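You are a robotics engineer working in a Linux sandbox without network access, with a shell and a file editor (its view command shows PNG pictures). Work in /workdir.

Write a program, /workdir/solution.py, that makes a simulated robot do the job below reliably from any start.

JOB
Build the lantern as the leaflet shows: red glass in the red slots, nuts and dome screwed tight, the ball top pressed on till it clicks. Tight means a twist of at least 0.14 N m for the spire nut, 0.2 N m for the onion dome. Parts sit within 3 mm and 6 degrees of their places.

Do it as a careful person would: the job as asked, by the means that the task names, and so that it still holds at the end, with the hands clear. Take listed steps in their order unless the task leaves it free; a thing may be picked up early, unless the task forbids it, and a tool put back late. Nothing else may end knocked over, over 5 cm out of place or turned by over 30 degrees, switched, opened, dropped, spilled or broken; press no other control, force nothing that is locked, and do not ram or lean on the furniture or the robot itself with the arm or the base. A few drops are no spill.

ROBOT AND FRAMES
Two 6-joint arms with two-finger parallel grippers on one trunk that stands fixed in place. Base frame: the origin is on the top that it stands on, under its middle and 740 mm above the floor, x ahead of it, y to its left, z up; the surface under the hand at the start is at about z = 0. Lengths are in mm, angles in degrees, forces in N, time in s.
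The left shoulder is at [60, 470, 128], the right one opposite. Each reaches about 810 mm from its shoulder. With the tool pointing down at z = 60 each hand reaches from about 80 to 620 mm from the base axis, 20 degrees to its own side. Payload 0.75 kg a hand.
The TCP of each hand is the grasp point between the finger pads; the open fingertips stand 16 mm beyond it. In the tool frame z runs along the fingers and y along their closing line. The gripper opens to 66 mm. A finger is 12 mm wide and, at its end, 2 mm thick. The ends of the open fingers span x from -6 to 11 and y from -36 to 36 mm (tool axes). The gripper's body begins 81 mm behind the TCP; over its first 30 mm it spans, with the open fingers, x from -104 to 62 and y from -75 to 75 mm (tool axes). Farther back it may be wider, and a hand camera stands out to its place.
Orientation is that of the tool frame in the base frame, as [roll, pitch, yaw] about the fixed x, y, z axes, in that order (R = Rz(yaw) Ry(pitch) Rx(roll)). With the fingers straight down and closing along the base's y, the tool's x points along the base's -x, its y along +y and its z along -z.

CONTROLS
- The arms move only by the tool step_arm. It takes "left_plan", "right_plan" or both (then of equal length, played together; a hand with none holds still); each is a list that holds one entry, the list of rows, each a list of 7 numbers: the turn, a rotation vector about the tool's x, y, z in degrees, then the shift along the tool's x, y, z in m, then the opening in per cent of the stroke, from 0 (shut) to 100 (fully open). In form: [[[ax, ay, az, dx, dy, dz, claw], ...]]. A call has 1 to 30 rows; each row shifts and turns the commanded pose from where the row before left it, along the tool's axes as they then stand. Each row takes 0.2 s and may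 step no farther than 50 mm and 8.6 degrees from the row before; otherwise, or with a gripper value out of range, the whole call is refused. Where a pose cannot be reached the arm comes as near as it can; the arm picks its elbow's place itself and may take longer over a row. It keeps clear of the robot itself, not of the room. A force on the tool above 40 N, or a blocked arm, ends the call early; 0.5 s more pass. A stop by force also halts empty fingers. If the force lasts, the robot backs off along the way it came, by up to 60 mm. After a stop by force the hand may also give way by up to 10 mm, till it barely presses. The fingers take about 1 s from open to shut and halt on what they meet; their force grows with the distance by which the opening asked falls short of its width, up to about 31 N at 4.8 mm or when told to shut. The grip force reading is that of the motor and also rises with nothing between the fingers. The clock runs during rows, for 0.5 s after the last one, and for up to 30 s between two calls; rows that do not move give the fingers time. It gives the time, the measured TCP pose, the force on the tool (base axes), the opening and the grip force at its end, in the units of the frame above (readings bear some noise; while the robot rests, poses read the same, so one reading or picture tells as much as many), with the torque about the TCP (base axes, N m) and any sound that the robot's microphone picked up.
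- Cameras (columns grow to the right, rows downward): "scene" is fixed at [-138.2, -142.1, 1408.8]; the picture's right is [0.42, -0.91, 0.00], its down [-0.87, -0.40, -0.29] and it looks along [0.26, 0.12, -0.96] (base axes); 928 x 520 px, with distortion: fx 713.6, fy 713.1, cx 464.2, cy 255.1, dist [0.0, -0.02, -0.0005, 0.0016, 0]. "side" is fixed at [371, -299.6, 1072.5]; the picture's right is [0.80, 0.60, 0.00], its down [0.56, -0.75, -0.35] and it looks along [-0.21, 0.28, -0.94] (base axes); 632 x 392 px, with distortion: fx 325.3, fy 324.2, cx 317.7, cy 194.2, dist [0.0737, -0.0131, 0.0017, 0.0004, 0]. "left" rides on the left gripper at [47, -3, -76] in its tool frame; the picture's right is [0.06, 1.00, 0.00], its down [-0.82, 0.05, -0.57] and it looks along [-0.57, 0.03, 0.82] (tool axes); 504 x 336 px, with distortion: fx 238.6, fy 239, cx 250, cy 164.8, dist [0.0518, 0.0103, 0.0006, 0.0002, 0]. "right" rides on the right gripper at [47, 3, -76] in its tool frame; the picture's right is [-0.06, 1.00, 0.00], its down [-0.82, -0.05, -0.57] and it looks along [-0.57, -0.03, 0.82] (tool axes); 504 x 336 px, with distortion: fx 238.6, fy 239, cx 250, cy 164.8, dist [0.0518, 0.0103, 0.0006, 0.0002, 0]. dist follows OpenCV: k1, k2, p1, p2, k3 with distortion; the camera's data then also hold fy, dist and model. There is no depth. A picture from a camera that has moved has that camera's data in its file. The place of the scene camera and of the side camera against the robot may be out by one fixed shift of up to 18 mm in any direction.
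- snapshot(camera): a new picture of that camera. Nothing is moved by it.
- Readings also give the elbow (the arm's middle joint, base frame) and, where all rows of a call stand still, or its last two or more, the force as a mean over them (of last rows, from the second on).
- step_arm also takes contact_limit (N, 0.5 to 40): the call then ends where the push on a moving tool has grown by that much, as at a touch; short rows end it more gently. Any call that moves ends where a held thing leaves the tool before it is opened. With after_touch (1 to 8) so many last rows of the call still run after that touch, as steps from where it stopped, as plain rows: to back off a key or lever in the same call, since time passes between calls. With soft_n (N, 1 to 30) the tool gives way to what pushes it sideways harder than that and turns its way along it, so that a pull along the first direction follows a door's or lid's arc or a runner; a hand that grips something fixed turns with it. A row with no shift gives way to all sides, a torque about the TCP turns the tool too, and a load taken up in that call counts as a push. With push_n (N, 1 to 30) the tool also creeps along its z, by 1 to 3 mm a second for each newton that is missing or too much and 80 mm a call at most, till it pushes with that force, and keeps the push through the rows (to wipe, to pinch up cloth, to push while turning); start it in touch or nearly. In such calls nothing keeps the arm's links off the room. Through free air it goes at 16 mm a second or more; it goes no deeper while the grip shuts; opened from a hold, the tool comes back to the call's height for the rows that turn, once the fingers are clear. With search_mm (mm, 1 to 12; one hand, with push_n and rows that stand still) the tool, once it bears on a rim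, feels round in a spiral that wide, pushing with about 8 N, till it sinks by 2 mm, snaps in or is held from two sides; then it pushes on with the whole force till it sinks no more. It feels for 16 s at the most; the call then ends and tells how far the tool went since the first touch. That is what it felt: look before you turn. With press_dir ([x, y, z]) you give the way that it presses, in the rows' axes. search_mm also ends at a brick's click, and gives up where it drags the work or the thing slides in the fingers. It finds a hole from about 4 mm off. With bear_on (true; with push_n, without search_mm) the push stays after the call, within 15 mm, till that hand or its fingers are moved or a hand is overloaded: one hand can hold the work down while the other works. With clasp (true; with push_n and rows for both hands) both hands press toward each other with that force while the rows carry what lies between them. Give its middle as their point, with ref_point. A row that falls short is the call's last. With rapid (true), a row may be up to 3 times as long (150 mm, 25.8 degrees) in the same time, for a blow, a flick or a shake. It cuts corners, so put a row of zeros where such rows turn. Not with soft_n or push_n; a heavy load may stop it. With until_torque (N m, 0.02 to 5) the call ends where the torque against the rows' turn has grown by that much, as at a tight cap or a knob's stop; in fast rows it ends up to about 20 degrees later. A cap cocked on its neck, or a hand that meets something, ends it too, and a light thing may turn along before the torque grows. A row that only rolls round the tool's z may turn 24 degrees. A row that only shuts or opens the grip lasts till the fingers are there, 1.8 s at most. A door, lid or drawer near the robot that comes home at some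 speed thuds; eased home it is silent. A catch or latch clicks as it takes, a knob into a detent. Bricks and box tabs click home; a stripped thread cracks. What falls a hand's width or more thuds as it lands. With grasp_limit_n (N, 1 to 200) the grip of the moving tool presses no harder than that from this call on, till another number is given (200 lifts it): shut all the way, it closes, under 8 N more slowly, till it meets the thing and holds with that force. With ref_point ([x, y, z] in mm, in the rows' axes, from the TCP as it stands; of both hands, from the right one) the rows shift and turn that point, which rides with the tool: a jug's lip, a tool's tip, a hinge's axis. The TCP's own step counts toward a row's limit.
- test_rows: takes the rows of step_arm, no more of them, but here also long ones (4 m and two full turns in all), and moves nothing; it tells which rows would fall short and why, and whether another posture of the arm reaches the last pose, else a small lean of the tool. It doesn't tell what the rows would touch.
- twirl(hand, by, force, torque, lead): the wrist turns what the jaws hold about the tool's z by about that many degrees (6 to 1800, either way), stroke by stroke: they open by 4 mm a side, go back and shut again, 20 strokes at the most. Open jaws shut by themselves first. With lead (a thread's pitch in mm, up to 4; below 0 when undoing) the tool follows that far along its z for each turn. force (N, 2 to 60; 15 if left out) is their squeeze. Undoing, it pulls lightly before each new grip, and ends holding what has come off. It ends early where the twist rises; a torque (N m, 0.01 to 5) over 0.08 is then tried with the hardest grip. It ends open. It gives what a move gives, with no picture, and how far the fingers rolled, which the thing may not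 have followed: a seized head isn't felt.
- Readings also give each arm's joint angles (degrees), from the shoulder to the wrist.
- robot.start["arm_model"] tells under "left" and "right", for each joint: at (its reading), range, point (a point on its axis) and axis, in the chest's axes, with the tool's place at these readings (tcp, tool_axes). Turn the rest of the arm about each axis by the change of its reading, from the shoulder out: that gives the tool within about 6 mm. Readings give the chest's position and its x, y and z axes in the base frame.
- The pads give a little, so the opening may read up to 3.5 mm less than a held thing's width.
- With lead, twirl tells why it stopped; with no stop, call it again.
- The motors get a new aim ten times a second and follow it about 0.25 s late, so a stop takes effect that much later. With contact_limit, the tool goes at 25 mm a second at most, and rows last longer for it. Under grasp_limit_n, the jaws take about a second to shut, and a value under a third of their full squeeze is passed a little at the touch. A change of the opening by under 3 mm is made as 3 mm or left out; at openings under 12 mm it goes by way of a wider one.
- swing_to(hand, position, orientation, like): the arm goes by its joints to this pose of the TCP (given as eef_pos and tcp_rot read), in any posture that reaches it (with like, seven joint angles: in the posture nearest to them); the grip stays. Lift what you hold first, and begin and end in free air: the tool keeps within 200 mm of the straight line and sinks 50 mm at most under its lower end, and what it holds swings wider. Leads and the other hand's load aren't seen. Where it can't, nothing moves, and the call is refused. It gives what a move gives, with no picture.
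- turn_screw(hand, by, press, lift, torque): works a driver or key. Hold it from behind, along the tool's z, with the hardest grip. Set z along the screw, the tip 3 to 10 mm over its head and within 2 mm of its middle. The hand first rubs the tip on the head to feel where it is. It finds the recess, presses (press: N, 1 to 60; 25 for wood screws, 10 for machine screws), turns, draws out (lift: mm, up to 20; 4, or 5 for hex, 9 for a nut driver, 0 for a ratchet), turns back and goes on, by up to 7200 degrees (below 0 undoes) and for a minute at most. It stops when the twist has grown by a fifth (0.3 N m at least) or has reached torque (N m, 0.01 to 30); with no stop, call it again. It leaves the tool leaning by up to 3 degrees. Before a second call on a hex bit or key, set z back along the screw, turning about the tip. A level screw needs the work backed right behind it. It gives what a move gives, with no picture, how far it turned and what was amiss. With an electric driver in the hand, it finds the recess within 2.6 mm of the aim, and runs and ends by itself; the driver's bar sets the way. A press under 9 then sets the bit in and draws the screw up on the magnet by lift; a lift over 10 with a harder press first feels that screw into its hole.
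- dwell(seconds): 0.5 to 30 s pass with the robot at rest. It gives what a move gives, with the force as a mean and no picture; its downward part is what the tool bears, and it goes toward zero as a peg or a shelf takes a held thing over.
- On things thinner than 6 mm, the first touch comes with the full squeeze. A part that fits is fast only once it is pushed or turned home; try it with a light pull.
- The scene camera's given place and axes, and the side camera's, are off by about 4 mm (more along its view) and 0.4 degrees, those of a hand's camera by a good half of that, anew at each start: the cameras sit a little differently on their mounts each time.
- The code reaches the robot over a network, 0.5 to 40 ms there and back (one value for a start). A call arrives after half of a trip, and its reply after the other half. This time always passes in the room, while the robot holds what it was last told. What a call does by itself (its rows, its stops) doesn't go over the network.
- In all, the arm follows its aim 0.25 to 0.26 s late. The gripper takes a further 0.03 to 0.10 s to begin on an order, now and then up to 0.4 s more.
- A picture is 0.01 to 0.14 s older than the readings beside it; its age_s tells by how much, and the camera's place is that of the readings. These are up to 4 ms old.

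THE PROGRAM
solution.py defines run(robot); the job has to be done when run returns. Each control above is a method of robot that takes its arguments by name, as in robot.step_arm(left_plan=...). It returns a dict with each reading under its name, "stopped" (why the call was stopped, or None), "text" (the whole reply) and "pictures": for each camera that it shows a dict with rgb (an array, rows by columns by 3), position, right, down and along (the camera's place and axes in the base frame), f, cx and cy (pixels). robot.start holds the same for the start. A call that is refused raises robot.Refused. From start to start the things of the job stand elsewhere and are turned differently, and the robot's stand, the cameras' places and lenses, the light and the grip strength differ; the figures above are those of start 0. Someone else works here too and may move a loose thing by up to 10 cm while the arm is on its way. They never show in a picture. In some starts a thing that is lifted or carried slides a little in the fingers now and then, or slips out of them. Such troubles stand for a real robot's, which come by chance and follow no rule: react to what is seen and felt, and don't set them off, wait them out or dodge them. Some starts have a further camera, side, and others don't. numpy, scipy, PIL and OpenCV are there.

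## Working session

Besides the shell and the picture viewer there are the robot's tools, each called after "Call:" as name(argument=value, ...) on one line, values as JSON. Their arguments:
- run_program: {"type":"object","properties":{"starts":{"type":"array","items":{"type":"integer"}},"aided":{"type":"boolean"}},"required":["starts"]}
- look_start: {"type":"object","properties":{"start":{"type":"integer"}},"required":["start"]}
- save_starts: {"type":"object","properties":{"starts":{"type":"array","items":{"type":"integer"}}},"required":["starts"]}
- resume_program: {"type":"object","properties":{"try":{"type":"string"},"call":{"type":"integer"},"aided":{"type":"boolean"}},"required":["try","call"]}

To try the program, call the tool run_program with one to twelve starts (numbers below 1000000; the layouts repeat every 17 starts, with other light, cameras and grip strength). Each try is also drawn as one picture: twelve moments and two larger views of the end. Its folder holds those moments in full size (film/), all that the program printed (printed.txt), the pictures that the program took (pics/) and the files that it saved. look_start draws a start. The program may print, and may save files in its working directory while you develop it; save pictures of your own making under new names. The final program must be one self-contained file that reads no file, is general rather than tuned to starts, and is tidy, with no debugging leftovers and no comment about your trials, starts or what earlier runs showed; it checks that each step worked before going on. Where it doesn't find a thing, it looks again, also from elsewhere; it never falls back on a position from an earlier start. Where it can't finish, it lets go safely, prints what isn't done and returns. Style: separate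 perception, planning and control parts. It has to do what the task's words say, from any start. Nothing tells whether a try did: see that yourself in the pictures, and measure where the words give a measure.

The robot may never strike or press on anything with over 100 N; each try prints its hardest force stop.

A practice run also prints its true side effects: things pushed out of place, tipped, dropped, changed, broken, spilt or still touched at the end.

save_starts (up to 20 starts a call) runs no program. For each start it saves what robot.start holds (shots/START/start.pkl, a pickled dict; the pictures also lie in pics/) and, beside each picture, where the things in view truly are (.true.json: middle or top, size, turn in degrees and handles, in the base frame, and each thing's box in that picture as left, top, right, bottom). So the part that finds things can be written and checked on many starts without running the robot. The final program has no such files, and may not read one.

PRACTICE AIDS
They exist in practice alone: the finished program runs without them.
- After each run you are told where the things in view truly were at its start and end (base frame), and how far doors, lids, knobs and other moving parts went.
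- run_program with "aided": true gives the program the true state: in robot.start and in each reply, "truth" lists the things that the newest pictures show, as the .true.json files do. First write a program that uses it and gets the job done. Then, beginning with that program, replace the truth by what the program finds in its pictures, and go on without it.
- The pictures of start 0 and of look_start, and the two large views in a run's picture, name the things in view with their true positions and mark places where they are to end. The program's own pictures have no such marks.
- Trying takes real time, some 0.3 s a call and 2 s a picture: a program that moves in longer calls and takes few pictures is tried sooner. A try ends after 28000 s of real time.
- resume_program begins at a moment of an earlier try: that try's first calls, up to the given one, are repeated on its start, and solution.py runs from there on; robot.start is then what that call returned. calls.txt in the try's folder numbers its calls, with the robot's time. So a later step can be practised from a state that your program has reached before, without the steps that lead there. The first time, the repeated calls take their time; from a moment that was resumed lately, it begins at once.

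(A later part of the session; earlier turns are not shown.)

```bash
cd /workdir; grep -n "" runs/028_start44/calls.txt | awk '{print $0}' | sed -n '380,560p' | awk '{printf "%s %s %s; ", $2,$4,""}' | fold -w 200; ls runs/028_start44/pics | sed -n '1,450p' | grep png | tr '\n' ' ' | fold -w 200; cat dev/mont.py
```

```text
492.2 step_arm ; 493.6 step_arm ; 494.7 step_arm ; 494.7 snapshot ; 498.0 step_arm ; 499.4 step_arm ; 500.1 step_arm ; 500.1 snapshot ; 501.0 step_arm ; 502.1 step_arm ; 502.1 snapshot ; 503.1 step_ar
m ; 503.8 step_arm ; 504.5 step_arm ; 505.2 step_arm ; 506.3 step_arm ; 507.2 step_arm ; 508.4 step_arm ; 509.7 step_arm ; 509.7 snapshot ; 513.0 step_arm ; 513.0 snapshot ; 514.7 step_arm ; 515.6 ste
p_arm ; 515.6 snapshot ; 516.5 step_arm ; 517.3 step_arm ; 518.4 step_arm ; 519.5 step_arm ; 519.5 snapshot ; 523.7 step_arm ; 525.0 step_arm ; 525.8 step_arm ; 525.8 snapshot ; 526.7 step_arm ; 527.8
 step_arm ; 527.8 snapshot ; 528.7 step_arm ; 529.4 step_arm ; 530.2 step_arm ; 531.1 step_arm ; 531.8 step_arm ; 532.5 step_arm ; 533.4 step_arm ; 534.4 step_arm ; 535.1 step_arm ; 536.2 step_arm ; 5
37.5 step_arm ; 537.5 snapshot ; 542.3 step_arm ; 546.6 step_arm ; 546.7 snapshot ; 548.4 step_arm ; 549.3 step_arm ; 549.3 snapshot ; 550.2 step_arm ; 550.9 step_arm ; 552.2 step_arm ; 554.2 step_arm
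 ; 558.0 step_arm ; 559.4 step_arm ; 560.1 step_arm ; 560.1 snapshot ; 561.2 step_arm ; 562.3 step_arm ; 562.3 snapshot ; 563.2 step_arm ; 564.0 step_arm ; 564.7 step_arm ; 565.4 step_arm ; 566.5 step
_arm ; 567.4 step_arm ; 568.5 step_arm ; 569.9 step_arm ; 569.9 snapshot ; 573.6 step_arm ; 576.4 step_arm ; 576.4 snapshot ; 578.1 step_arm ; 579.0 step_arm ; 579.0 snapshot ; 579.9 step_arm ; 580.6 
step_arm ; 581.9 step_arm ; 583.0 step_arm ; 583.0 snapshot ; 587.4 step_arm ; 588.7 step_arm ; 589.5 step_arm ; 589.5 snapshot ; 590.4 step_arm ; 591.5 step_arm ; 591.5 snapshot ; 592.4 step_arm ; 59
3.2 step_arm ; 593.9 step_arm ; 594.6 step_arm ; 595.7 step_arm ; 596.6 step_arm ; 597.8 step_arm ; 599.1 step_arm ; 599.1 snapshot ; 602.8 step_arm ; 602.8 snapshot ; 604.5 step_arm ; 605.4 step_arm 
; 605.4 snapshot ; 606.3 step_arm ; 607.0 step_arm ; 608.3 step_arm ; 609.4 step_arm ; 609.4 snapshot ; 612.7 step_arm ; 614.2 step_arm ; 614.9 step_arm ; 615.0 snapshot ; 615.9 step_arm ; 616.8 step_
arm ; 616.8 snapshot ; 617.8 step_arm ; 618.5 step_arm ; 619.3 step_arm ; 620.0 step_arm ; 620.7 step_arm ; 621.4 step_arm ; 622.3 step_arm ; 623.2 step_arm ; 624.4 step_arm ; 625.7 step_arm ; 625.7 s
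napshot ; 638.3 step_arm ; 642.5 step_arm ; 642.5 snapshot ; 644.1 step_arm ; 645.0 step_arm ; 645.1 snapshot ; 645.9 step_arm ; 646.6 step_arm ; 647.9 step_arm ; 649.0 step_arm ; 656.0 step_arm ; 657
.1 step_arm ; 657.1 snapshot ; 657.9 step_arm ; 658.6 step_arm ; 659.4 step_arm ; 660.3 step_arm ; 661.4 step_arm ; 662.7 step_arm ; 662.7 snapshot ; 664.1 step_arm ; 671.9 step_arm ; 675.2 step_arm ;
 675.2 snapshot ; 677.4 step_arm ; 677.4 snapshot ; 680.8 step_arm ; 680.8 snapshot ; 683.7 step_arm ; 683.7 snapshot ; 689.7 step_arm ; 689.7 snapshot ; 693.7 step_arm ; 693.7 snapshot ; 695.4 step_a
rm ; 695.4 snapshot ; 696.8 step_arm ; 696.8 snapshot ; 699.1 step_arm ; 699.2 snapshot ; 700.7 step_arm ; 700.7 snapshot ; 702.5 step_arm ; 702.5 snapshot ; 704.4 step_arm ; 704.4 snapshot ; 708.8 st
ep_arm ; 708.8 snapshot ; 712.0 step_arm ; 715.5 step_arm ; 715.5 snapshot ; 000_left.png 000_right.png 000_scene.png 000_side.png 006_left.png 008_left.png 011_left.png 013_left.png 015_left.png 018_left.png 020_left.png 023_left.png 027_right.png 029_right.png 031_right.png 
034_right.png 036_right.png 038_right.png 041_right.png 043_right.png 046_right.png 048_right.png 051_right.png 053_right.png 056_right.png 058_right.png 061_right.png 063_right.png 068_left.png 071_l
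eft.png 073_left.png 076_left.png 079_left.png 081_left.png 084_left.png 086_left.png 090_right.png 093_right.png 095_right.png 097_right.png 1002_left.png 1009_left.png 100_right.png 1017_left.png 10
25_left.png 102_right.png 1032_left.png 1042_right.png 1045_right.png 104_right.png 1053_right.png 1075_right.png 107_right.png 1081_right.png 109_right.png 1104_right.png 111_right.png 1124_right.png
 1146_right.png 114_right.png 1161_right.png 116_right.png 1170_right.png 1173_right.png 1181_right.png 119_right.png 121_right.png 124_right.png 127_right.png 135_right.png 147_right.png 149_right.pn
g 152_right.png 161_right.png 172_right.png 174_right.png 177_right.png 182_right.png 187_left.png 188_right.png 200_right.png 203_left.png 206_left.png 214_left.png 218_right.png 219_left.png 238_lef
t.png 242_left.png 245_left.png 250_left.png 253_left.png 270_left.png 272_left.png 276_left.png 281_left.png 284_left.png 296_left.png 298_left.png 301_left.png 306_left.png 309_left.png 321_left.png
 323_left.png 326_left.png 331_left.png 334_left.png 350_left.png 352_left.png 355_left.png 365_left.png 369_left.png 372_left.png 381_left.png 383_left.png 387_left.png 392_left.png 396_left.png 399_
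left.png 412_left.png 415_left.png 418_left.png 423_left.png 427_left.png 430_left.png 439_left.png 441_left.png 445_left.png 450_left.png 454_left.png 457_left.png 469_left.png 473_right.png 476_righ
t.png 484_right.png 487_right.png 496_right.png 500_left.png 503_left.png 508_left.png 512_left.png 515_left.png 524_left.png 526_left.png 530_left.png 535_left.png 539_left.png 542_left.png 553_left.
png 557_right.png 560_right.png 567_right.png 574_right.png 579_left.png 581_left.png 583_left.png 585_left.png 587_left.png 589_left.png 591_left.png 593_left.png 595_left.png 597_left.png 599_left.p
ng 601_left.png 603_left.png 607_right.png 609_right.png 611_right.png 613_right.png 615_right.png 617_right.png 619_right.png 621_right.png 624_left.png 627_left.png 630_left.png 633_left.png 640_lef
t.png 647_left.png 651_right.png 654_right.png 661_right.png 668_right.png 672_left.png 675_left.png 683_left.png 690_left.png 694_right.png 697_right.png 705_right.png 712_right.png 714_right.png 717
_right.png 724_right.png 732_right.png 735_right.png 738_right.png 745_right.png 761_right.png 769_right.png 779_right.png 786_right.png 801_right.png 809_right.png 820_right.png 829_right.png 841_rig
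ht.png 844_right.png 852_right.png 861_left.png 862_right.png 876_right.png 885_right.png 896_right.png 904_right.png 911_right.png 918_right.png 926_right.png 935_right.png 951_left.png 954_left.png 
965_left.png 979_left.png 986_left.png 993_left.png import sys,cv2,numpy as np
def mont(ims,cols,scale=1.0,out='/tmp/a.png'):
    ims=[np.dstack([i]*3) if i.ndim==2 else i for i in ims]
    ims=[cv2.resize(i,None,fx=scale,fy=scale,interpolation=cv2.INTER_CUBIC if scale>1 else cv2.INTER_AREA) for i in ims]
    h=max(i.shape[0] for i in ims);w=max(i.shape[1] for i in ims)
    rows=-(-len(ims)//cols)
    M=np.zeros((rows*h,cols*w,3),np.uint8)
    for k,i in enumerate(ims):
        M[k//cols*h:k//cols*h+i.shape[0],k%cols*w:k%cols*w+i.shape[1]]=i
    cv2.imwrite(out,M)
if __name__=='__main__':
    ims=[]
    for f in sys.argv[3:]:
        i=cv2.imread(f); cv2.putText(i,f.split('/')[-1][:-4],(3,12),0,0.4,(0,255,0),1); ims.append(i)
    mont(ims,int(sys.argv[1]),float(sys.argv[2]))
```

```bash
cd /workdir/runs/028_start44/pics; python3 ../../../dev/mont.py 3 1.0 381_left.png 383_left.png 387_left.png 392_left.png 396_left.png 399_left.png 412_left.png 415_left.png 418_left.png
```

```text
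(no output)
```

View /tmp/a.png

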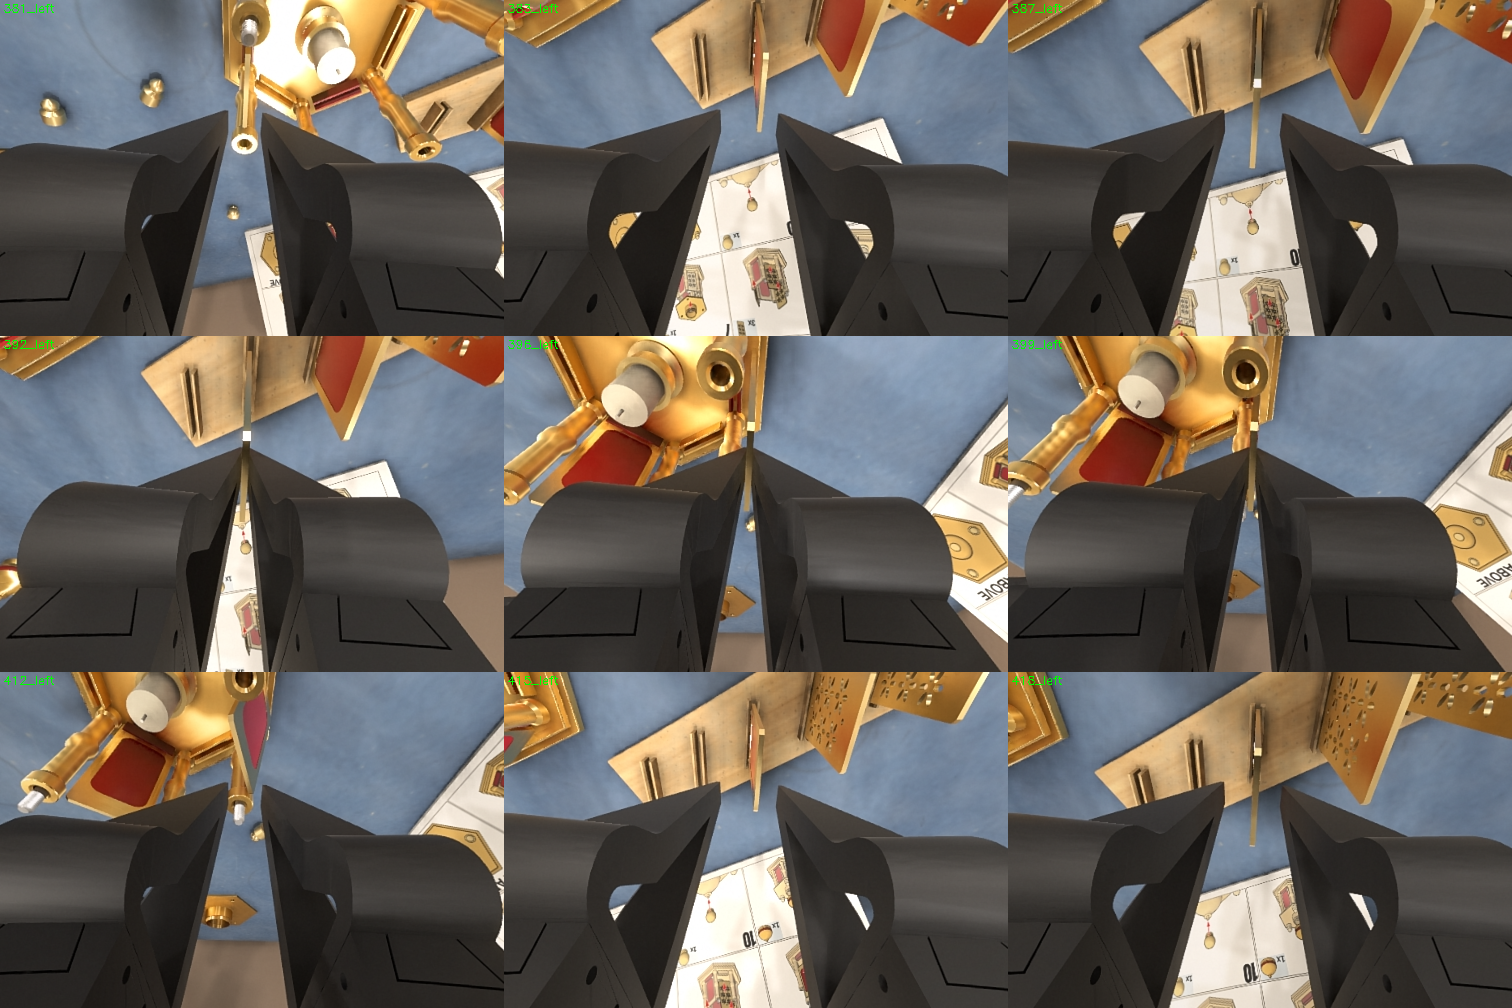

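```bash
cd /workdir; python3 dev/build.py src/z_job.py dev/state.py dev/trace.py; cat dev/trace.py; cat dev/state.py; cat dev/t31.py
```

```text
# ---- development tracing ----
import pickle, time as _time
np.set_printoptions(linewidth=220,suppress=True,precision=2)
_T={'t':0,'n':0,'pic':0,'robot':None,'log':[],'views':[]}
def _fmt(a):
    if isinstance(a,(float,np.floating)): return f'{a:.2f}'
    return str(a).replace('np.float64','').replace('np.float32','')
cv2.setNumThreads(1)
_F=open('trace.txt','w'); _print=print
def trace(*a): _print(f"[{_T['n']} {_T['t']:.0f}s]",*map(_fmt,a),file=_F,flush=True)
def print(*a): trace('PRINT',*a)
def _draw(world,view,items,name):
    pic=view.picture; s=2
    im=cv2.resize(cv2.LUT(np.ascontiguousarray(pic.rgb[...,::-1]),(255*(np.arange(256)/255)**.8).astype(np.uint8)),None,fx=s,fy=s)
    for sh,T,others,col in items:
        for p in Outline(pic,sh,T,others).pixels: cv2.circle(im,tuple(((p+.5)*s*16-8).astype(int)),10,col,-1,cv2.LINE_AA,4)
    cv2.imwrite(name,im,[cv2.IMWRITE_JPEG_QUALITY,85])
def trace_fit(world,view,thing,fit,which=()):
    E=world.relative(thing,view.hand.camera,view); n=getattr(view,'n',0)
    if fit is None: trace('fit',n,thing.kind.name,None)
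    else: trace('fit',n,thing.kind.name,'match',fit.match,'n',fit.count,'cost',fit.cost,'d',to_twist(inverse(E)@fit.T),*(['LOOSE'] if which and not which[0] else []))
    o=world.in_view(view,[thing])
    _draw(world,view,[(thing.kind.shape,E,o,(255,0,255))]+([(thing.kind.shape,fit.T,o,(0,255,0))] if fit else []),f"f{n:04d}_{thing.kind.name.replace(' ','_')}.jpg")
def _truth(kind,p):
    key={'socket':'socket','candle':'short candle','column':'lantern column','panel':' panel','roof':'roof','nut':'nut','dome':'onion','ball':'ball','base':'lantern base','column rack':'column board','panel rack':'panel rack','leaflet':'leaflet'}[kind.name]
    ts=[t for t in _T.get('truth',[]) if key in t['name']]
    if not ts: return ''
    t=min(ts,key=lambda t:np.linalg.norm(np.array(t['centre'])-p)); return f"TRUE {t['name']} {t['centre']} yaw {t['yaw']} tilt {t['tilt']} z {t['foot_top_z']}"
def trace_survey(job):
    W=job.world
    for t in W.things:
        if t.parent is None: p=carry(W.pose(t),t.kind.shape.centre); trace('FOUND',t.kind.name,t.lost,p,heading(W.pose(t)[:,0]),W.pose(t)[2,2])
    for h in W.hands.values(): trace(h.side,W.x[h.index],W.x[h.camera.index])
    trace('walls',W.far_wall,W.right_wall,W.left_edge,'reds',job.red_slots,[W.things.index(p) for p in job.red_panels]); save_state(job.lookout,'found')
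def trace_done(job,part):
    W=job.world; p=carry(W.pose(part),part.kind.shape.centre); n=sum(t.fitted for t in W.things)
    trace('DONE',n,part.kind.name,p,_truth(part.kind,p)); save_state(job.lookout,f'done{n}')
def trace_hunt(W,thing,score,match,shares):
    T=W.pose(thing); p=carry(T,thing.kind.shape.centre)
    trace('HUNTED',thing.kind.name,score,'match',match,'shares',[s and round(float(s),2) for s in shares],p,'tilt',np.arccos(T[2,2])/RAD,'head',heading(T[:,2]),_truth(thing.kind,p))
def trace_trouble(job,part,failure):
    W=job.world; p=carry(W.pose(part),part.kind.shape.centre)
    import traceback; trace('TROUBLE',failure,p,[f.name for f in traceback.extract_tb(failure.__traceback__)][2:],_truth(part.kind,p)); save_state(job.lookout,f"trouble{_T['n']}")
_jinit=Job.__init__
def _jinit2(self,robot): _jinit(self,robot); _T['job']=self
Job.__init__=_jinit2
_init=Lookout.__init__
def _init2(self,robot): _init(self,robot); _T['L']=self
Lookout.__init__=_init2
_travel=Arm.travel
def _travel2(self,T,*a,**k):
    try: return _travel(self,T,*a,**k)
    except Failure as e:
        save_state(_T['L'],f"noway{_T['n']}",T=T,side=self.side); raise
Arm.travel=_travel2
_view=Arm.view
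def _view2(self):
    v=_view(self); v.n=_T['n']; _T['views'].append((v.n,self.side,[(v.joints[h],v.widths[h]) for h in self.world.hands.values()])); return v
Arm.view=_view2
class _Spy:
    def __init__(s,r): s._r=r; s.start=r.start; s.Refused=r.Refused
    def __getattr__(s,name):
        f=getattr(s._r,name)
        def g(**k):
            o=f(**k); _T['n']+=1; _T['t']=o.get('t',_T['t']); _T['last']=o
            if name!='snapshot': _T['log'].append((_T['n'],name,k,{a:b for a,b in o.items() if a not in('pictures','truth')}))
            if 'truth' in o: _T['truth']=o['truth']
            odd=[l for l in o['text'].split('\n') if l.split(':')[0] not in _KEYS and 'mean force' not in l and 'joints allow' not in l and 'stops so far' not in l] if name!='snapshot' else []
            if odd: trace('REPLY',name,' | '.join(odd))
            return o
        return g
_KEYS={'t','chest position','chest axes'}|{h+'_'+k for h in('left','right') for k in('eef_pos','tcp_rot','force','wrist_torque','gripper_width','grip_force','joint angles','elbow')}
_run=run
def run(robot):
    t0=_time.time()
    try: _run(_Spy(robot))
    except Exception:
        import traceback; print(''.join(traceback.format_exc().splitlines(True)[-12:]))
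    finally:
        if 'L' in _T: save_state(_T['L'],'end')
        pickle.dump(_T['log'],open('log.pkl','wb')); pickle.dump(_T['views'],open('views.pkl','wb')); import resource; trace('real',_time.time()-t0,'cpu',_time.process_time(),'MB',resource.getrusage(0).ru_maxrss//1024)
        L=open('trace.txt').read().split('\n'); _print('troubles',sum('TROUBLE' in l for l in L),'|',L[-4][:100],'|',L[-2])


def save_state(L,name,**extra):
    W=L.world; nodes=[None]+list(W.hands.values())+W.things
    d=dict(x=W.x,P=W.P,things=[(t.kind.name,nodes.index(t.parent),t.rest,t.lost) for t in W.things],places=[t.place and (t.place.rest,t.place.entry,t.place.aside,t.place.stop) for t in W.things],walls=(W.far_wall,W.right_wall,W.left_edge),
           qs=[(h.q,h.width) for h in W.hands.values()],cams=[h.camera.rest for h in W.hands.values()],kin=[h.kinematics.__dict__ for h in W.hands.values()],arms=[(a.command,a.opening,a.trim) for a in L.arms],extra=extra,n=_T['n'],fitted=[t.fitted for t in W.things])
    if 'job' in _T: d['reds']=(_T['job'].red_slots,[W.things.index(p) for p in _T['job'].red_panels])
    pickle.dump(d,open(f'state_{name}.pkl','wb')); trace('CHECKPOINT',name,'call',_T['n'])
def load_state(robot,path):
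    d=pickle.load(open(path,'rb')); s=int(path.split('start')[1].split('/')[0].split('_')[0].split('.')[0])
    L=Lookout.__new__(Lookout); W=L.world=World(pickle.load(open(f'/workdir/shots/{s%17}/start.pkl','rb')))
    kinds={k.name:k for k in globals().values() if isinstance(k,Kind)}
    for t in d['things']: W.add(kinds[t[0]])
    nodes=[None]+list(W.hands.values())+W.things
    for t,(_,p,r,l) in zip(W.things,d['things']): t.parent,t.rest,t.lost=nodes[p],r,l
    for t,p in zip(W.things,d.get('places',[])): t.place=p and Place(t.parent,*p)
    for t,f in zip(W.things,d.get('fitted',[])): t.fitted=f
    W.x,W.P=d['x'],d['P']; W.far_wall,W.right_wall,W.left_edge=(*d['walls'],535)[:3]
    for h,c,k in zip(W.hands.values(),d['cams'],d['kin']):
        h.camera.rest=c; h.kinematics.__dict__.update(k)
        if robot and 'left_eef_pos' in robot.start: h.read(robot.start)
    if not robot:
        for h,(q,w) in zip(W.hands.values(),d.get('qs',[])): h.q,h.width=q,w
    if not robot: robot=type('R',(),{'start':{'left_eef_pos':0}})
    L.arms=[Arm(robot,W,s) for s in('left','right')]
    for a,(c,o,t) in zip(L.arms,d['arms']): a.command,a.opening,a.trim=c,o,t
    if robot and 'left_eef_pos' not in robot.start: L.arms[0].note(robot.dwell(seconds=0.5))
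    for a in L.arms: a.relax()
    _T['n']=d['n']; _T['L']=L
    return L,d['extra']
def load_job(robot,path):
    L,ex=load_state(robot,path); d=pickle.load(open(path,'rb')); W=L.world
    J=Job.__new__(Job); J.lookout,J.world=L,W; J.handler=Handler(L); J.fastener=Fastener(J.handler); J.base,J.leaflet=W.things[:2]; J.racks=W.things[2:4]
    J.red_slots,J.red_panels=d['reds'][0],[W.things[i] for i in d['reds'][1]]; _T['job']=J
    J.fit_all=lambda parts,places: Job.fit_all(J,parts,[q for q in places if not any(p.fitted and p.place.host is q.host and np.allclose(p.place.rest,q.rest) for p in parts)])
    return J
import sys; sys.path.insert(0,'/workdir/dev')
exec(open('/workdir/dev/lib.py').read()); exec(open('/workdir/src/z_job.py').read())
def plot(W,name):
    im=np.full((820,1200,3),255,np.uint8)
    px=lambda p:(int(600-p[1]),int(780-p[0]))
    for t in W.present():
        for p in carry(W.pose(t),t.kind.shape.cloud): cv2.circle(im,px(p),1,(0,0,255) if t.kind is NUT else (120,120,120),-1)
        if t.kind is NUT: cv2.line(im,px(W.pose(t)[:3,3]),px(carry(W.pose(t),(0,0,45))),(255,0,0),1)
    for sh,T in W.fixtures:
        for p in carry(T,sh.cloud): cv2.circle(im,px(p),1,(0,0,0),-1)
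    cv2.putText(im,name,(10,30),0,1,(0,0,0),2)
    return im
if __name__=='__main__':
  ims=[]
  for s in (17,24,26):
    J=load_job(None,f'/workdir/runs/020_start{s}/state_end.pkl'); W=J.world
    for n in J.parts(NUT): T=W.pose(n); print(s,n.fitted,T[:3,3],T[:3,2])
    ims.append(plot(W,str(s)))
  mont(ims,2,0.65)
```

Call:
run_program(starts=[44,42,46,47,48,49,50,51])

```text
start 44: the program ran to its end; ended at 1544 s after 1126 calls; force stops 0; side effects: none; picture: runs/029_start44/film.png
truly, at the start (base frame, mm): lantern base middle [267.0, -23.0, 63.0], turned -92.0 degrees; candle socket middle [102.0, -137.0, 14.0], turned 112.0 degrees; short candle middle [474.0, -49.0, 29.0], turned 92.0 degrees; lantern column middle [255.0, 381.0, 60.0], turned -93.0 degrees; pierced brass panel middle [400.0, 298.0, 59.0], turned -29.0 degrees; lantern column middle [253.0, 331.0, 60.0], turned -93.0 degrees; red glass panel middle [403.0, 148.0, 59.0], turned -29.0 degrees; lantern column middle [250.0, 281.0, 60.0], turned -93.0 degrees; pierced brass panel middle [401.0, 248.0, 59.0], turned -29.0 degrees; lantern column middle [248.0, 231.0, 60.0], turned -93.0 degrees; red glass panel middle [404.0, 98.0, 59.0], turned -29.0 degrees; lantern column middle [246.0, 181.0, 60.0], turned -93.0 degrees; pierced brass panel middle [402.0, 198.0, 59.0], turned -29.0 degrees; lantern column middle [244.0, 131.0, 60.0], turned -93.0 degrees; red glass panel middle [405.0, 48.0, 59.0], turned -29.0 degrees; lantern roof middle [267.0, -448.0, 14.0], turned 1.0 degrees
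truly, at the end (base frame, mm): lantern base middle [262.0, -20.0, 63.0], turned -95.0 degrees; candle socket middle [262.0, -19.0, 30.0], turned 109.0 degrees; short candle middle [262.0, -19.0, 57.0], turned 107.0 degrees; lantern column middle [267.0, 42.0, 64.0], turned 139.0 degrees; pierced brass panel middle [291.0, 25.0, 63.0], turned -35.0 degrees; lantern column middle [211.0, 15.0, 64.0], turned -140.0 degrees; red glass panel middle [239.0, 28.0, 63.0], turned 26.0 degrees; lantern column middle [319.0, 7.0, 64.0], turned -110.0 degrees; pierced brass panel middle [209.0, -16.0, 63.0], turned -94.0 degrees; lantern column middle [206.0, -47.0, 64.0], turned -111.0 degrees; red glass panel middle [316.0, -26.0, 63.0], turned -94.0 degrees; lantern column middle [314.0, -56.0, 64.0], turned -95.0 degrees; pierced brass panel middle [285.0, -68.0, 63.0], turned -155.0 degrees; lantern column middle [257.0, -82.0, 64.0], turned -109.0 degrees; red glass panel middle [233.0, -65.0, 63.0], turned -35.0 degrees; lantern roof middle [262.0, -19.0, 126.0], turned 25.0 degrees
troubles 3 | [1126 1544s] PRINT The lantern is built. | [1126 1544s] real 1982.09 cpu 263.31 MB 238

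start 42: the program ran to its end; ended at 1285 s after 1025 calls; force stops 0; side effects: none; picture: runs/029_start42/film.png
truly, at the start (base frame, mm): lantern base middle [264.0, -51.0, 63.0], turned -108.0 degrees; candle socket middle [449.0, -251.0, 14.0], turned -155.0 degrees; short candle middle [419.0, -118.0, 29.0], turned 29.0 degrees; lantern column middle [268.0, 368.0, 60.0], turned -97.0 degrees; pierced brass panel middle [370.0, 376.0, 59.0], turned -33.0 degrees; lantern column middle [262.0, 318.0, 60.0], turned -97.0 degrees; red glass panel middle [363.0, 226.0, 59.0], turned -33.0 degrees; lantern column middle [257.0, 268.0, 60.0], turned -97.0 degrees; pierced brass panel middle [368.0, 326.0, 59.0], turned -33.0 degrees; lantern column middle [251.0, 219.0, 60.0], turned -97.0 degrees; red glass panel middle [361.0, 176.0, 59.0], turned -33.0 degrees; lantern column middle [245.0, 169.0, 60.0], turned -97.0 degrees; pierced brass panel middle [365.0, 276.0, 59.0], turned -33.0 degrees; lantern column middle [240.0, 119.0, 60.0], turned -97.0 degrees; red glass panel middle [358.0, 126.0, 59.0], turned -33.0 degrees; lantern roof middle [307.0, -429.0, 14.0], turned -74.0 degrees
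truly, at the end (base frame, mm): lantern base middle [258.0, -54.0, 63.0], turned -107.0 degrees; candle socket middle [258.0, -54.0, 30.0], turned -97.0 degrees; short candle middle [258.0, -54.0, 57.0], turned 89.0 degrees; lantern column middle [216.0, -9.0, 64.0], turned -153.0 degrees; pierced brass panel middle [206.0, -40.0, 63.0], turned -107.0 degrees; lantern column middle [276.0, 5.0, 64.0], turned -121.0 degrees; red glass panel middle [247.0, -4.0, 63.0], turned 13.0 degrees; lantern column middle [197.0, -69.0, 64.0], turned -119.0 degrees; pierced brass panel middle [296.0, -17.0, 63.0], turned -48.0 degrees; lantern column middle [318.0, -41.0, 64.0], turned -108.0 degrees; red glass panel middle [219.0, -92.0, 63.0], turned -47.0 degrees; lantern column middle [239.0, -114.0, 64.0], turned -107.0 degrees; pierced brass panel middle [268.0, -107.0, 63.0], turned -167.0 degrees; lantern column middle [300.0, -100.0, 64.0], turned -117.0 degrees; red glass panel middle [309.0, -70.0, 63.0], turned -107.0 degrees; lantern roof middle [257.0, -54.0, 126.0], turned 13.0 degrees
troubles 1 | [1025 1285s] PRINT The lantern is built. | [1025 1285s] real 1627.56 cpu 117.54 MB 236

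start 46: the program ran to its end; ended at 1422 s after 1132 calls; force stops 0; side effects: none; picture: runs/029_start46/film.png
truly, at the start (base frame, mm): lantern base middle [291.0, -51.0, 63.0], turned -90.0 degrees; candle socket middle [125.0, -321.0, 14.0], turned 51.0 degrees; short candle middle [517.0, -370.0, 29.0], turned 144.0 degrees; lantern column middle [145.0, 327.0, 60.0], turned -69.0 degrees; pierced brass panel middle [358.0, 390.0, 59.0], turned -18.0 degrees; lantern column middle [163.0, 281.0, 60.0], turned -69.0 degrees; red glass panel middle [389.0, 243.0, 59.0], turned -18.0 degrees; lantern column middle [181.0, 234.0, 60.0], turned -69.0 degrees; pierced brass panel middle [368.0, 341.0, 59.0], turned -18.0 degrees; lantern column middle [199.0, 187.0, 60.0], turned -69.0 degrees; red glass panel middle [399.0, 194.0, 59.0], turned -18.0 degrees; lantern column middle [217.0, 141.0, 60.0], turned -69.0 degrees; pierced brass panel middle [378.0, 292.0, 59.0], turned -18.0 degrees; lantern column middle [235.0, 94.0, 60.0], turned -69.0 degrees; red glass panel middle [409.0, 145.0, 59.0], turned -18.0 degrees; lantern roof middle [333.0, -287.0, 14.0], turned -87.0 degrees
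truly, at the end (base frame, mm): lantern base middle [287.0, -52.0, 63.0], turned -90.0 degrees; candle socket middle [287.0, -52.0, 30.0], turned 83.0 degrees; short candle middle [286.0, -52.0, 57.0], turned -167.0 degrees; lantern column middle [286.0, 10.0, 64.0], turned -76.0 degrees; pierced brass panel middle [313.0, -5.0, 63.0], turned -31.0 degrees; lantern column middle [233.0, -21.0, 64.0], turned -77.0 degrees; red glass panel middle [260.0, -6.0, 63.0], turned 30.0 degrees; lantern column middle [340.0, -21.0, 64.0], turned -77.0 degrees; pierced brass panel middle [233.0, -51.0, 63.0], turned -90.0 degrees; lantern column middle [233.0, -83.0, 64.0], turned -75.0 degrees; red glass panel middle [343.0, -53.0, 63.0], turned -90.0 degrees; lantern column middle [341.0, -84.0, 64.0], turned -90.0 degrees; pierced brass panel middle [314.0, -98.0, 63.0], turned -150.0 degrees; lantern column middle [287.0, -114.0, 64.0], turned -75.0 degrees; red glass panel middle [259.0, -99.0, 63.0], turned -30.0 degrees; lantern roof middle [286.0, -52.0, 126.0], turned -90.0 degrees
troubles 0 | [1132 1422s] PRINT The lantern is built. | [1132 1422s] real 1861.11 cpu 133.56 MB 238

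start 47: the program ran to its end; ended at 1274 s after 1023 calls; force stops 0; side effects: none; picture: runs/029_start47/film.png
truly, at the start (base frame, mm): lantern base middle [229.0, -54.0, 63.0], turned -102.0 degrees; candle socket middle [558.0, -321.0, 14.0], turned 9.0 degrees; short candle middle [410.0, -6.0, 29.0], turned 93.0 degrees; lantern column middle [133.0, 337.0, 60.0], turned -98.0 degrees; pierced brass panel middle [343.0, 357.0, 59.0], turned -52.0 degrees; lantern column middle [126.0, 288.0, 60.0], turned -98.0 degrees; red glass panel middle [288.0, 218.0, 59.0], turned -52.0 degrees; lantern column middle [119.0, 238.0, 60.0], turned -98.0 degrees; pierced brass panel middle [325.0, 311.0, 59.0], turned -52.0 degrees; lantern column middle [112.0, 189.0, 60.0], turned -98.0 degrees; red glass panel middle [269.0, 172.0, 59.0], turned -52.0 degrees; lantern column middle [105.0, 139.0, 60.0], turned -98.0 degrees; pierced brass panel middle [306.0, 265.0, 59.0], turned -52.0 degrees; lantern column middle [98.0, 90.0, 60.0], turned -98.0 degrees; red glass panel middle [250.0, 125.0, 59.0], turned -52.0 degrees; lantern roof middle [247.0, -329.0, 14.0], turned -96.0 degrees
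truly, at the end (base frame, mm): lantern base middle [224.0, -59.0, 63.0], turned -100.0 degrees; candle socket middle [224.0, -60.0, 30.0], turned 120.0 degrees; short candle middle [224.0, -60.0, 57.0], turned 85.0 degrees; lantern column middle [234.0, 2.0, 64.0], turned -160.0 degrees; pierced brass panel middle [260.0, -16.0, 63.0], turned -40.0 degrees; lantern column middle [177.0, -20.0, 64.0], turned -99.0 degrees; red glass panel middle [205.0, -9.0, 63.0], turned -160.0 degrees; lantern column middle [282.0, -38.0, 64.0], turned -85.0 degrees; pierced brass panel middle [171.0, -52.0, 63.0], turned -100.0 degrees; lantern column middle [166.0, -81.0, 64.0], turned -87.0 degrees; red glass panel middle [277.0, -70.0, 63.0], turned -100.0 degrees; lantern column middle [272.0, -99.0, 64.0], turned -133.0 degrees; pierced brass panel middle [242.0, -109.0, 63.0], turned -160.0 degrees; lantern column middle [214.0, -121.0, 64.0], turned -161.0 degrees; red glass panel middle [191.0, -101.0, 63.0], turned -40.0 degrees; lantern roof middle [225.0, -59.0, 126.0], turned -99.0 degrees
troubles 0 | [1023 1274s] PRINT The lantern is built. | [1023 1274s] real 1675.06 cpu 138.36 MB 243

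start 48: the program ran to its end; ended at 1430 s after 1117 calls; force stops 0; side effects: none; picture: runs/029_start48/film.png
truly, at the start (base frame, mm): lantern base middle [269.0, -35.0, 63.0], turned -89.0 degrees; candle socket middle [524.0, -349.0, 14.0], turned 131.0 degrees; short candle middle [465.0, -115.0, 29.0], turned -127.0 degrees; lantern column middle [245.0, 392.0, 60.0], turned -97.0 degrees; pierced brass panel middle [438.0, 332.0, 59.0], turned -26.0 degrees; lantern column middle [240.0, 342.0, 60.0], turned -97.0 degrees; red glass panel middle [449.0, 183.0, 59.0], turned -26.0 degrees; lantern column middle [234.0, 292.0, 60.0], turned -97.0 degrees; pierced brass panel middle [442.0, 282.0, 59.0], turned -26.0 degrees; lantern column middle [228.0, 243.0, 60.0], turned -97.0 degrees; red glass panel middle [452.0, 133.0, 59.0], turned -26.0 degrees; lantern column middle [222.0, 193.0, 60.0], turned -97.0 degrees; pierced brass panel middle [445.0, 232.0, 59.0], turned -26.0 degrees; lantern column middle [216.0, 143.0, 60.0], turned -97.0 degrees; red glass panel middle [456.0, 83.0, 59.0], turned -26.0 degrees; lantern roof middle [270.0, -329.0, 14.0], turned 109.0 degrees
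truly, at the end (base frame, mm): lantern base middle [269.0, -42.0, 63.0], turned -93.0 degrees; candle socket middle [269.0, -42.0, 30.0], turned -171.0 degrees; short candle middle [269.0, -42.0, 57.0], turned -113.0 degrees; lantern column middle [272.0, 20.0, 64.0], turned -138.0 degrees; pierced brass panel middle [298.0, 3.0, 63.0], turned -33.0 degrees; lantern column middle [217.0, -8.0, 64.0], turned -139.0 degrees; red glass panel middle [246.0, 4.0, 63.0], turned -153.0 degrees; lantern column middle [324.0, -13.0, 64.0], turned -110.0 degrees; pierced brass panel middle [216.0, -40.0, 63.0], turned -93.0 degrees; lantern column middle [214.0, -71.0, 64.0], turned -105.0 degrees; red glass panel middle [323.0, -44.0, 63.0], turned -92.0 degrees; lantern column middle [321.0, -76.0, 64.0], turned -92.0 degrees; pierced brass panel middle [292.0, -88.0, 63.0], turned -153.0 degrees; lantern column middle [266.0, -105.0, 64.0], turned -108.0 degrees; red glass panel middle [239.0, -89.0, 63.0], turned -33.0 degrees; lantern roof middle [269.0, -41.0, 126.0], turned 147.0 degrees
troubles 2 | [1117 1430s] PRINT The lantern is built. | [1117 1430s] real 1830.10 cpu 130.35 MB 239

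start 49: the program ran to its end; ended at 1283 s after 1019 calls; force stops 0; side effects: none; picture: runs/029_start49/film.png
truly, at the start (base frame, mm): lantern base middle [257.0, -23.0, 63.0], turned -83.0 degrees; candle socket middle [428.0, -263.0, 14.0], turned -56.0 degrees; short candle middle [445.0, -93.0, 29.0], turned 45.0 degrees; lantern column middle [228.0, 368.0, 60.0], turned -72.0 degrees; pierced brass panel middle [447.0, 373.0, 59.0], turned -31.0 degrees; lantern column middle [244.0, 320.0, 60.0], turned -72.0 degrees; red glass panel middle [445.0, 223.0, 59.0], turned -31.0 degrees; lantern column middle [260.0, 273.0, 60.0], turned -72.0 degrees; pierced brass panel middle [446.0, 323.0, 59.0], turned -31.0 degrees; lantern column middle [275.0, 225.0, 60.0], turned -72.0 degrees; red glass panel middle [444.0, 173.0, 59.0], turned -31.0 degrees; lantern column middle [291.0, 178.0, 60.0], turned -72.0 degrees; pierced brass panel middle [445.0, 273.0, 59.0], turned -31.0 degrees; lantern column middle [307.0, 130.0, 60.0], turned -72.0 degrees; red glass panel middle [443.0, 123.0, 59.0], turned -31.0 degrees; lantern roof middle [165.0, -303.0, 14.0], turned -85.0 degrees
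truly, at the end (base frame, mm): lantern base middle [256.0, -24.0, 63.0], turned -84.0 degrees; candle socket middle [257.0, -23.0, 30.0], turned 39.0 degrees; short candle middle [257.0, -23.0, 57.0], turned 68.0 degrees; lantern column middle [250.0, 38.0, 64.0], turned -112.0 degrees; pierced brass panel middle [279.0, 28.0, 63.0], turned -24.0 degrees; lantern column middle [200.0, 1.0, 64.0], turned -97.0 degrees; red glass panel middle [226.0, 21.0, 63.0], turned -144.0 degrees; lantern column middle [306.0, 14.0, 64.0], turned -99.0 degrees; pierced brass panel middle [203.0, -31.0, 63.0], turned -84.0 degrees; lantern column middle [207.0, -61.0, 64.0], turned -98.0 degrees; red glass panel middle [310.0, -16.0, 63.0], turned -84.0 degrees; lantern column middle [314.0, -48.0, 64.0], turned -85.0 degrees; pierced brass panel middle [291.0, -68.0, 63.0], turned -144.0 degrees; lantern column middle [263.0, -86.0, 64.0], turned -84.0 degrees; red glass panel middle [236.0, -73.0, 63.0], turned -24.0 degrees; lantern roof middle [257.0, -23.0, 126.0], turned -84.0 degrees
troubles 0 | [1019 1283s] PRINT The lantern is built. | [1019 1283s] real 1670.61 cpu 111.41 MB 236

start 50: the program ran to its end; ended at 1476 s after 1156 calls; force stops 0; side effects: none; picture: runs/029_start50/film.png
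truly, at the start (base frame, mm): lantern base middle [315.0, -3.0, 63.0], turned -90.0 degrees; candle socket middle [460.0, 20.0, 14.0], turned -40.0 degrees; short candle middle [253.0, -223.0, 29.0], turned -79.0 degrees; lantern column middle [310.0, 445.0, 60.0], turned -103.0 degrees; pierced brass panel middle [450.0, 415.0, 59.0], turned -39.0 degrees; lantern column middle [298.0, 396.0, 60.0], turned -103.0 degrees; red glass panel middle [428.0, 267.0, 59.0], turned -39.0 degrees; lantern column middle [287.0, 347.0, 60.0], turned -103.0 degrees; pierced brass panel middle [443.0, 366.0, 59.0], turned -39.0 degrees; lantern column middle [276.0, 298.0, 60.0], turned -103.0 degrees; red glass panel middle [420.0, 217.0, 59.0], turned -39.0 degrees; lantern column middle [265.0, 250.0, 60.0], turned -103.0 degrees; pierced brass panel middle [435.0, 316.0, 59.0], turned -39.0 degrees; lantern column middle [254.0, 201.0, 60.0], turned -103.0 degrees; red glass panel middle [413.0, 168.0, 59.0], turned -39.0 degrees; lantern roof middle [376.0, -374.0, 14.0], turned 36.0 degrees
truly, at the end (base frame, mm): lantern base middle [314.0, -4.0, 63.0], turned -91.0 degrees; candle socket middle [314.0, -3.0, 30.0], turned 20.0 degrees; short candle middle [313.0, -3.0, 57.0], turned -74.0 degrees; lantern column middle [315.0, 59.0, 64.0], turned -151.0 degrees; pierced brass panel middle [341.0, 43.0, 63.0], turned -31.0 degrees; lantern column middle [261.0, 29.0, 64.0], turned -156.0 degrees; red glass panel middle [289.0, 44.0, 63.0], turned -151.0 degrees; lantern column middle [367.0, 27.0, 64.0], turned -141.0 degrees; pierced brass panel middle [263.0, -4.0, 63.0], turned -91.0 degrees; lantern column middle [260.0, -34.0, 64.0], turned -150.0 degrees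; red glass panel middle [367.0, -5.0, 63.0], turned -91.0 degrees; lantern column middle [367.0, -35.0, 64.0], turned -106.0 degrees; pierced brass panel middle [339.0, -51.0, 63.0], turned -151.0 degrees; lantern column middle [313.0, -66.0, 64.0], turned -106.0 degrees; red glass panel middle [287.0, -51.0, 63.0], turned -31.0 degrees; lantern roof middle [313.0, -3.0, 126.0], turned 29.0 degrees
troubles 1 | [1156 1476s] PRINT The lantern is built. | [1156 1476s] real 1886.02 cpu 172.94 MB 241

start 51: the program ran to its end; ended at 1469 s after 1108 calls; force stops 0; side effects: none; picture: runs/029_start51/film.png
truly, at the start (base frame, mm): lantern base middle [316.0, 15.0, 63.0], turned 88.0 degrees; candle socket middle [166.0, 47.0, 14.0], turned 5.0 degrees; short candle middle [419.0, -112.0, 29.0], turned 112.0 degrees; lantern column middle [184.0, 370.0, 60.0], turned -110.0 degrees; pierced brass panel middle [288.0, 449.0, 59.0], turned -29.0 degrees; lantern column middle [167.0, 323.0, 60.0], turned -110.0 degrees; red glass panel middle [292.0, 299.0, 59.0], turned -29.0 degrees; lantern column middle [150.0, 276.0, 60.0], turned -110.0 degrees; pierced brass panel middle [290.0, 399.0, 59.0], turned -29.0 degrees; lantern column middle [133.0, 229.0, 60.0], turned -110.0 degrees; red glass panel middle [293.0, 249.0, 59.0], turned -29.0 degrees; lantern column middle [116.0, 182.0, 60.0], turned -110.0 degrees; pierced brass panel middle [291.0, 349.0, 59.0], turned -29.0 degrees; lantern column middle [99.0, 135.0, 60.0], turned -110.0 degrees; red glass panel middle [294.0, 199.0, 59.0], turned -29.0 degrees; lantern roof middle [272.0, -191.0, 14.0], turned -112.0 degrees
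truly, at the end (base frame, mm): lantern base middle [311.0, 25.0, 63.0], turned 92.0 degrees; candle socket middle [311.0, 25.0, 30.0], turned -21.0 degrees; short candle middle [311.0, 25.0, 57.0], turned 116.0 degrees; lantern column middle [256.0, 54.0, 64.0], turned -134.0 degrees; pierced brass panel middle [283.0, 71.0, 63.0], turned -148.0 degrees; lantern column middle [309.0, 87.0, 64.0], turned -119.0 degrees; red glass panel middle [257.0, 22.0, 63.0], turned -88.0 degrees; lantern column middle [258.0, -7.0, 64.0], turned -103.0 degrees; pierced brass panel middle [286.0, -23.0, 63.0], turned -28.0 degrees; lantern column middle [364.0, 57.0, 64.0], turned -73.0 degrees; red glass panel middle [337.0, 72.0, 63.0], turned -28.0 degrees; lantern column middle [313.0, -37.0, 64.0], turned -148.0 degrees; pierced brass panel middle [362.0, 26.0, 63.0], turned -88.0 degrees; lantern column middle [366.0, -4.0, 64.0], turned -149.0 degrees; red glass panel middle [339.0, -21.0, 63.0], turned -148.0 degrees; lantern roof middle [311.0, 26.0, 126.0], turned -148.0 degrees
troubles 0 | [1108 1469s] PRINT The lantern is built. | [1108 1469s] real 1890.46 cpu 181.03 MB 240
```

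```bash
cd /workdir; for s in 44 42 46 47 48 49 50 51; do echo "== $s"; grep -E "TROUBLE|PRINT" runs/029_start$s/trace.txt | grep -v "PRINT Trouble" | cut -c1-210; done; echo; grep -h "DONE.*panel.*TRUE" runs/*/trace.txt | sed 's/.*tilt //' | awk '{print $1}' | sort -n | uniq -c | tr '\n' ';'
```

```text
== 44
[290 420s] PRINT The left arm stopped: stopped in row 4 (left hand): the held thing left the tool; the commanded pose is now the measured one
[291 420s] TROUBLE the column is not in the left hand [249.18 384.79 103.36] ['take', 'check_width'] 
[478 620s] TROUBLE the panel is not in the left hand [398.23 254.25  92.65] ['take', 'check_width'] 
[633 882s] TROUBLE the nut is not where it was [ 210.24 -274.74    9.02] ['take', 'observe_loose'] 
[1126 1544s] PRINT The lantern is built.
== 42
[577 742s] TROUBLE the nut is not where it was [ 116.33 -231.94    8.88] ['take', 'observe_loose'] 
[1025 1285s] PRINT The lantern is built.
== 46
[1132 1422s] PRINT The lantern is built.
== 47
[1023 1274s] PRINT The lantern is built.
== 48
[561 756s] TROUBLE the panel is not where it was put [294.58 -78.35  63.37] ['check_placed'] 
[1044 1342s] TROUBLE the dome is not on the lantern [265.   -39.65 163.49] ['fasten', 'screw', 'regrip', 'measure'] 
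[1117 1430s] PRINT The lantern is built.
== 49
[1019 1283s] PRINT The lantern is built.
== 50
[716 928s] TROUBLE the nut is not where it was [155.33 -76.8   13.58] ['take', 'observe_loose'] 
[1156 1476s] PRINT The lantern is built.
== 51
[1108 1469s] PRINT The lantern is built.

    121 0;      1 1;     20 2;     13 3;      1 4;      1 180;
```

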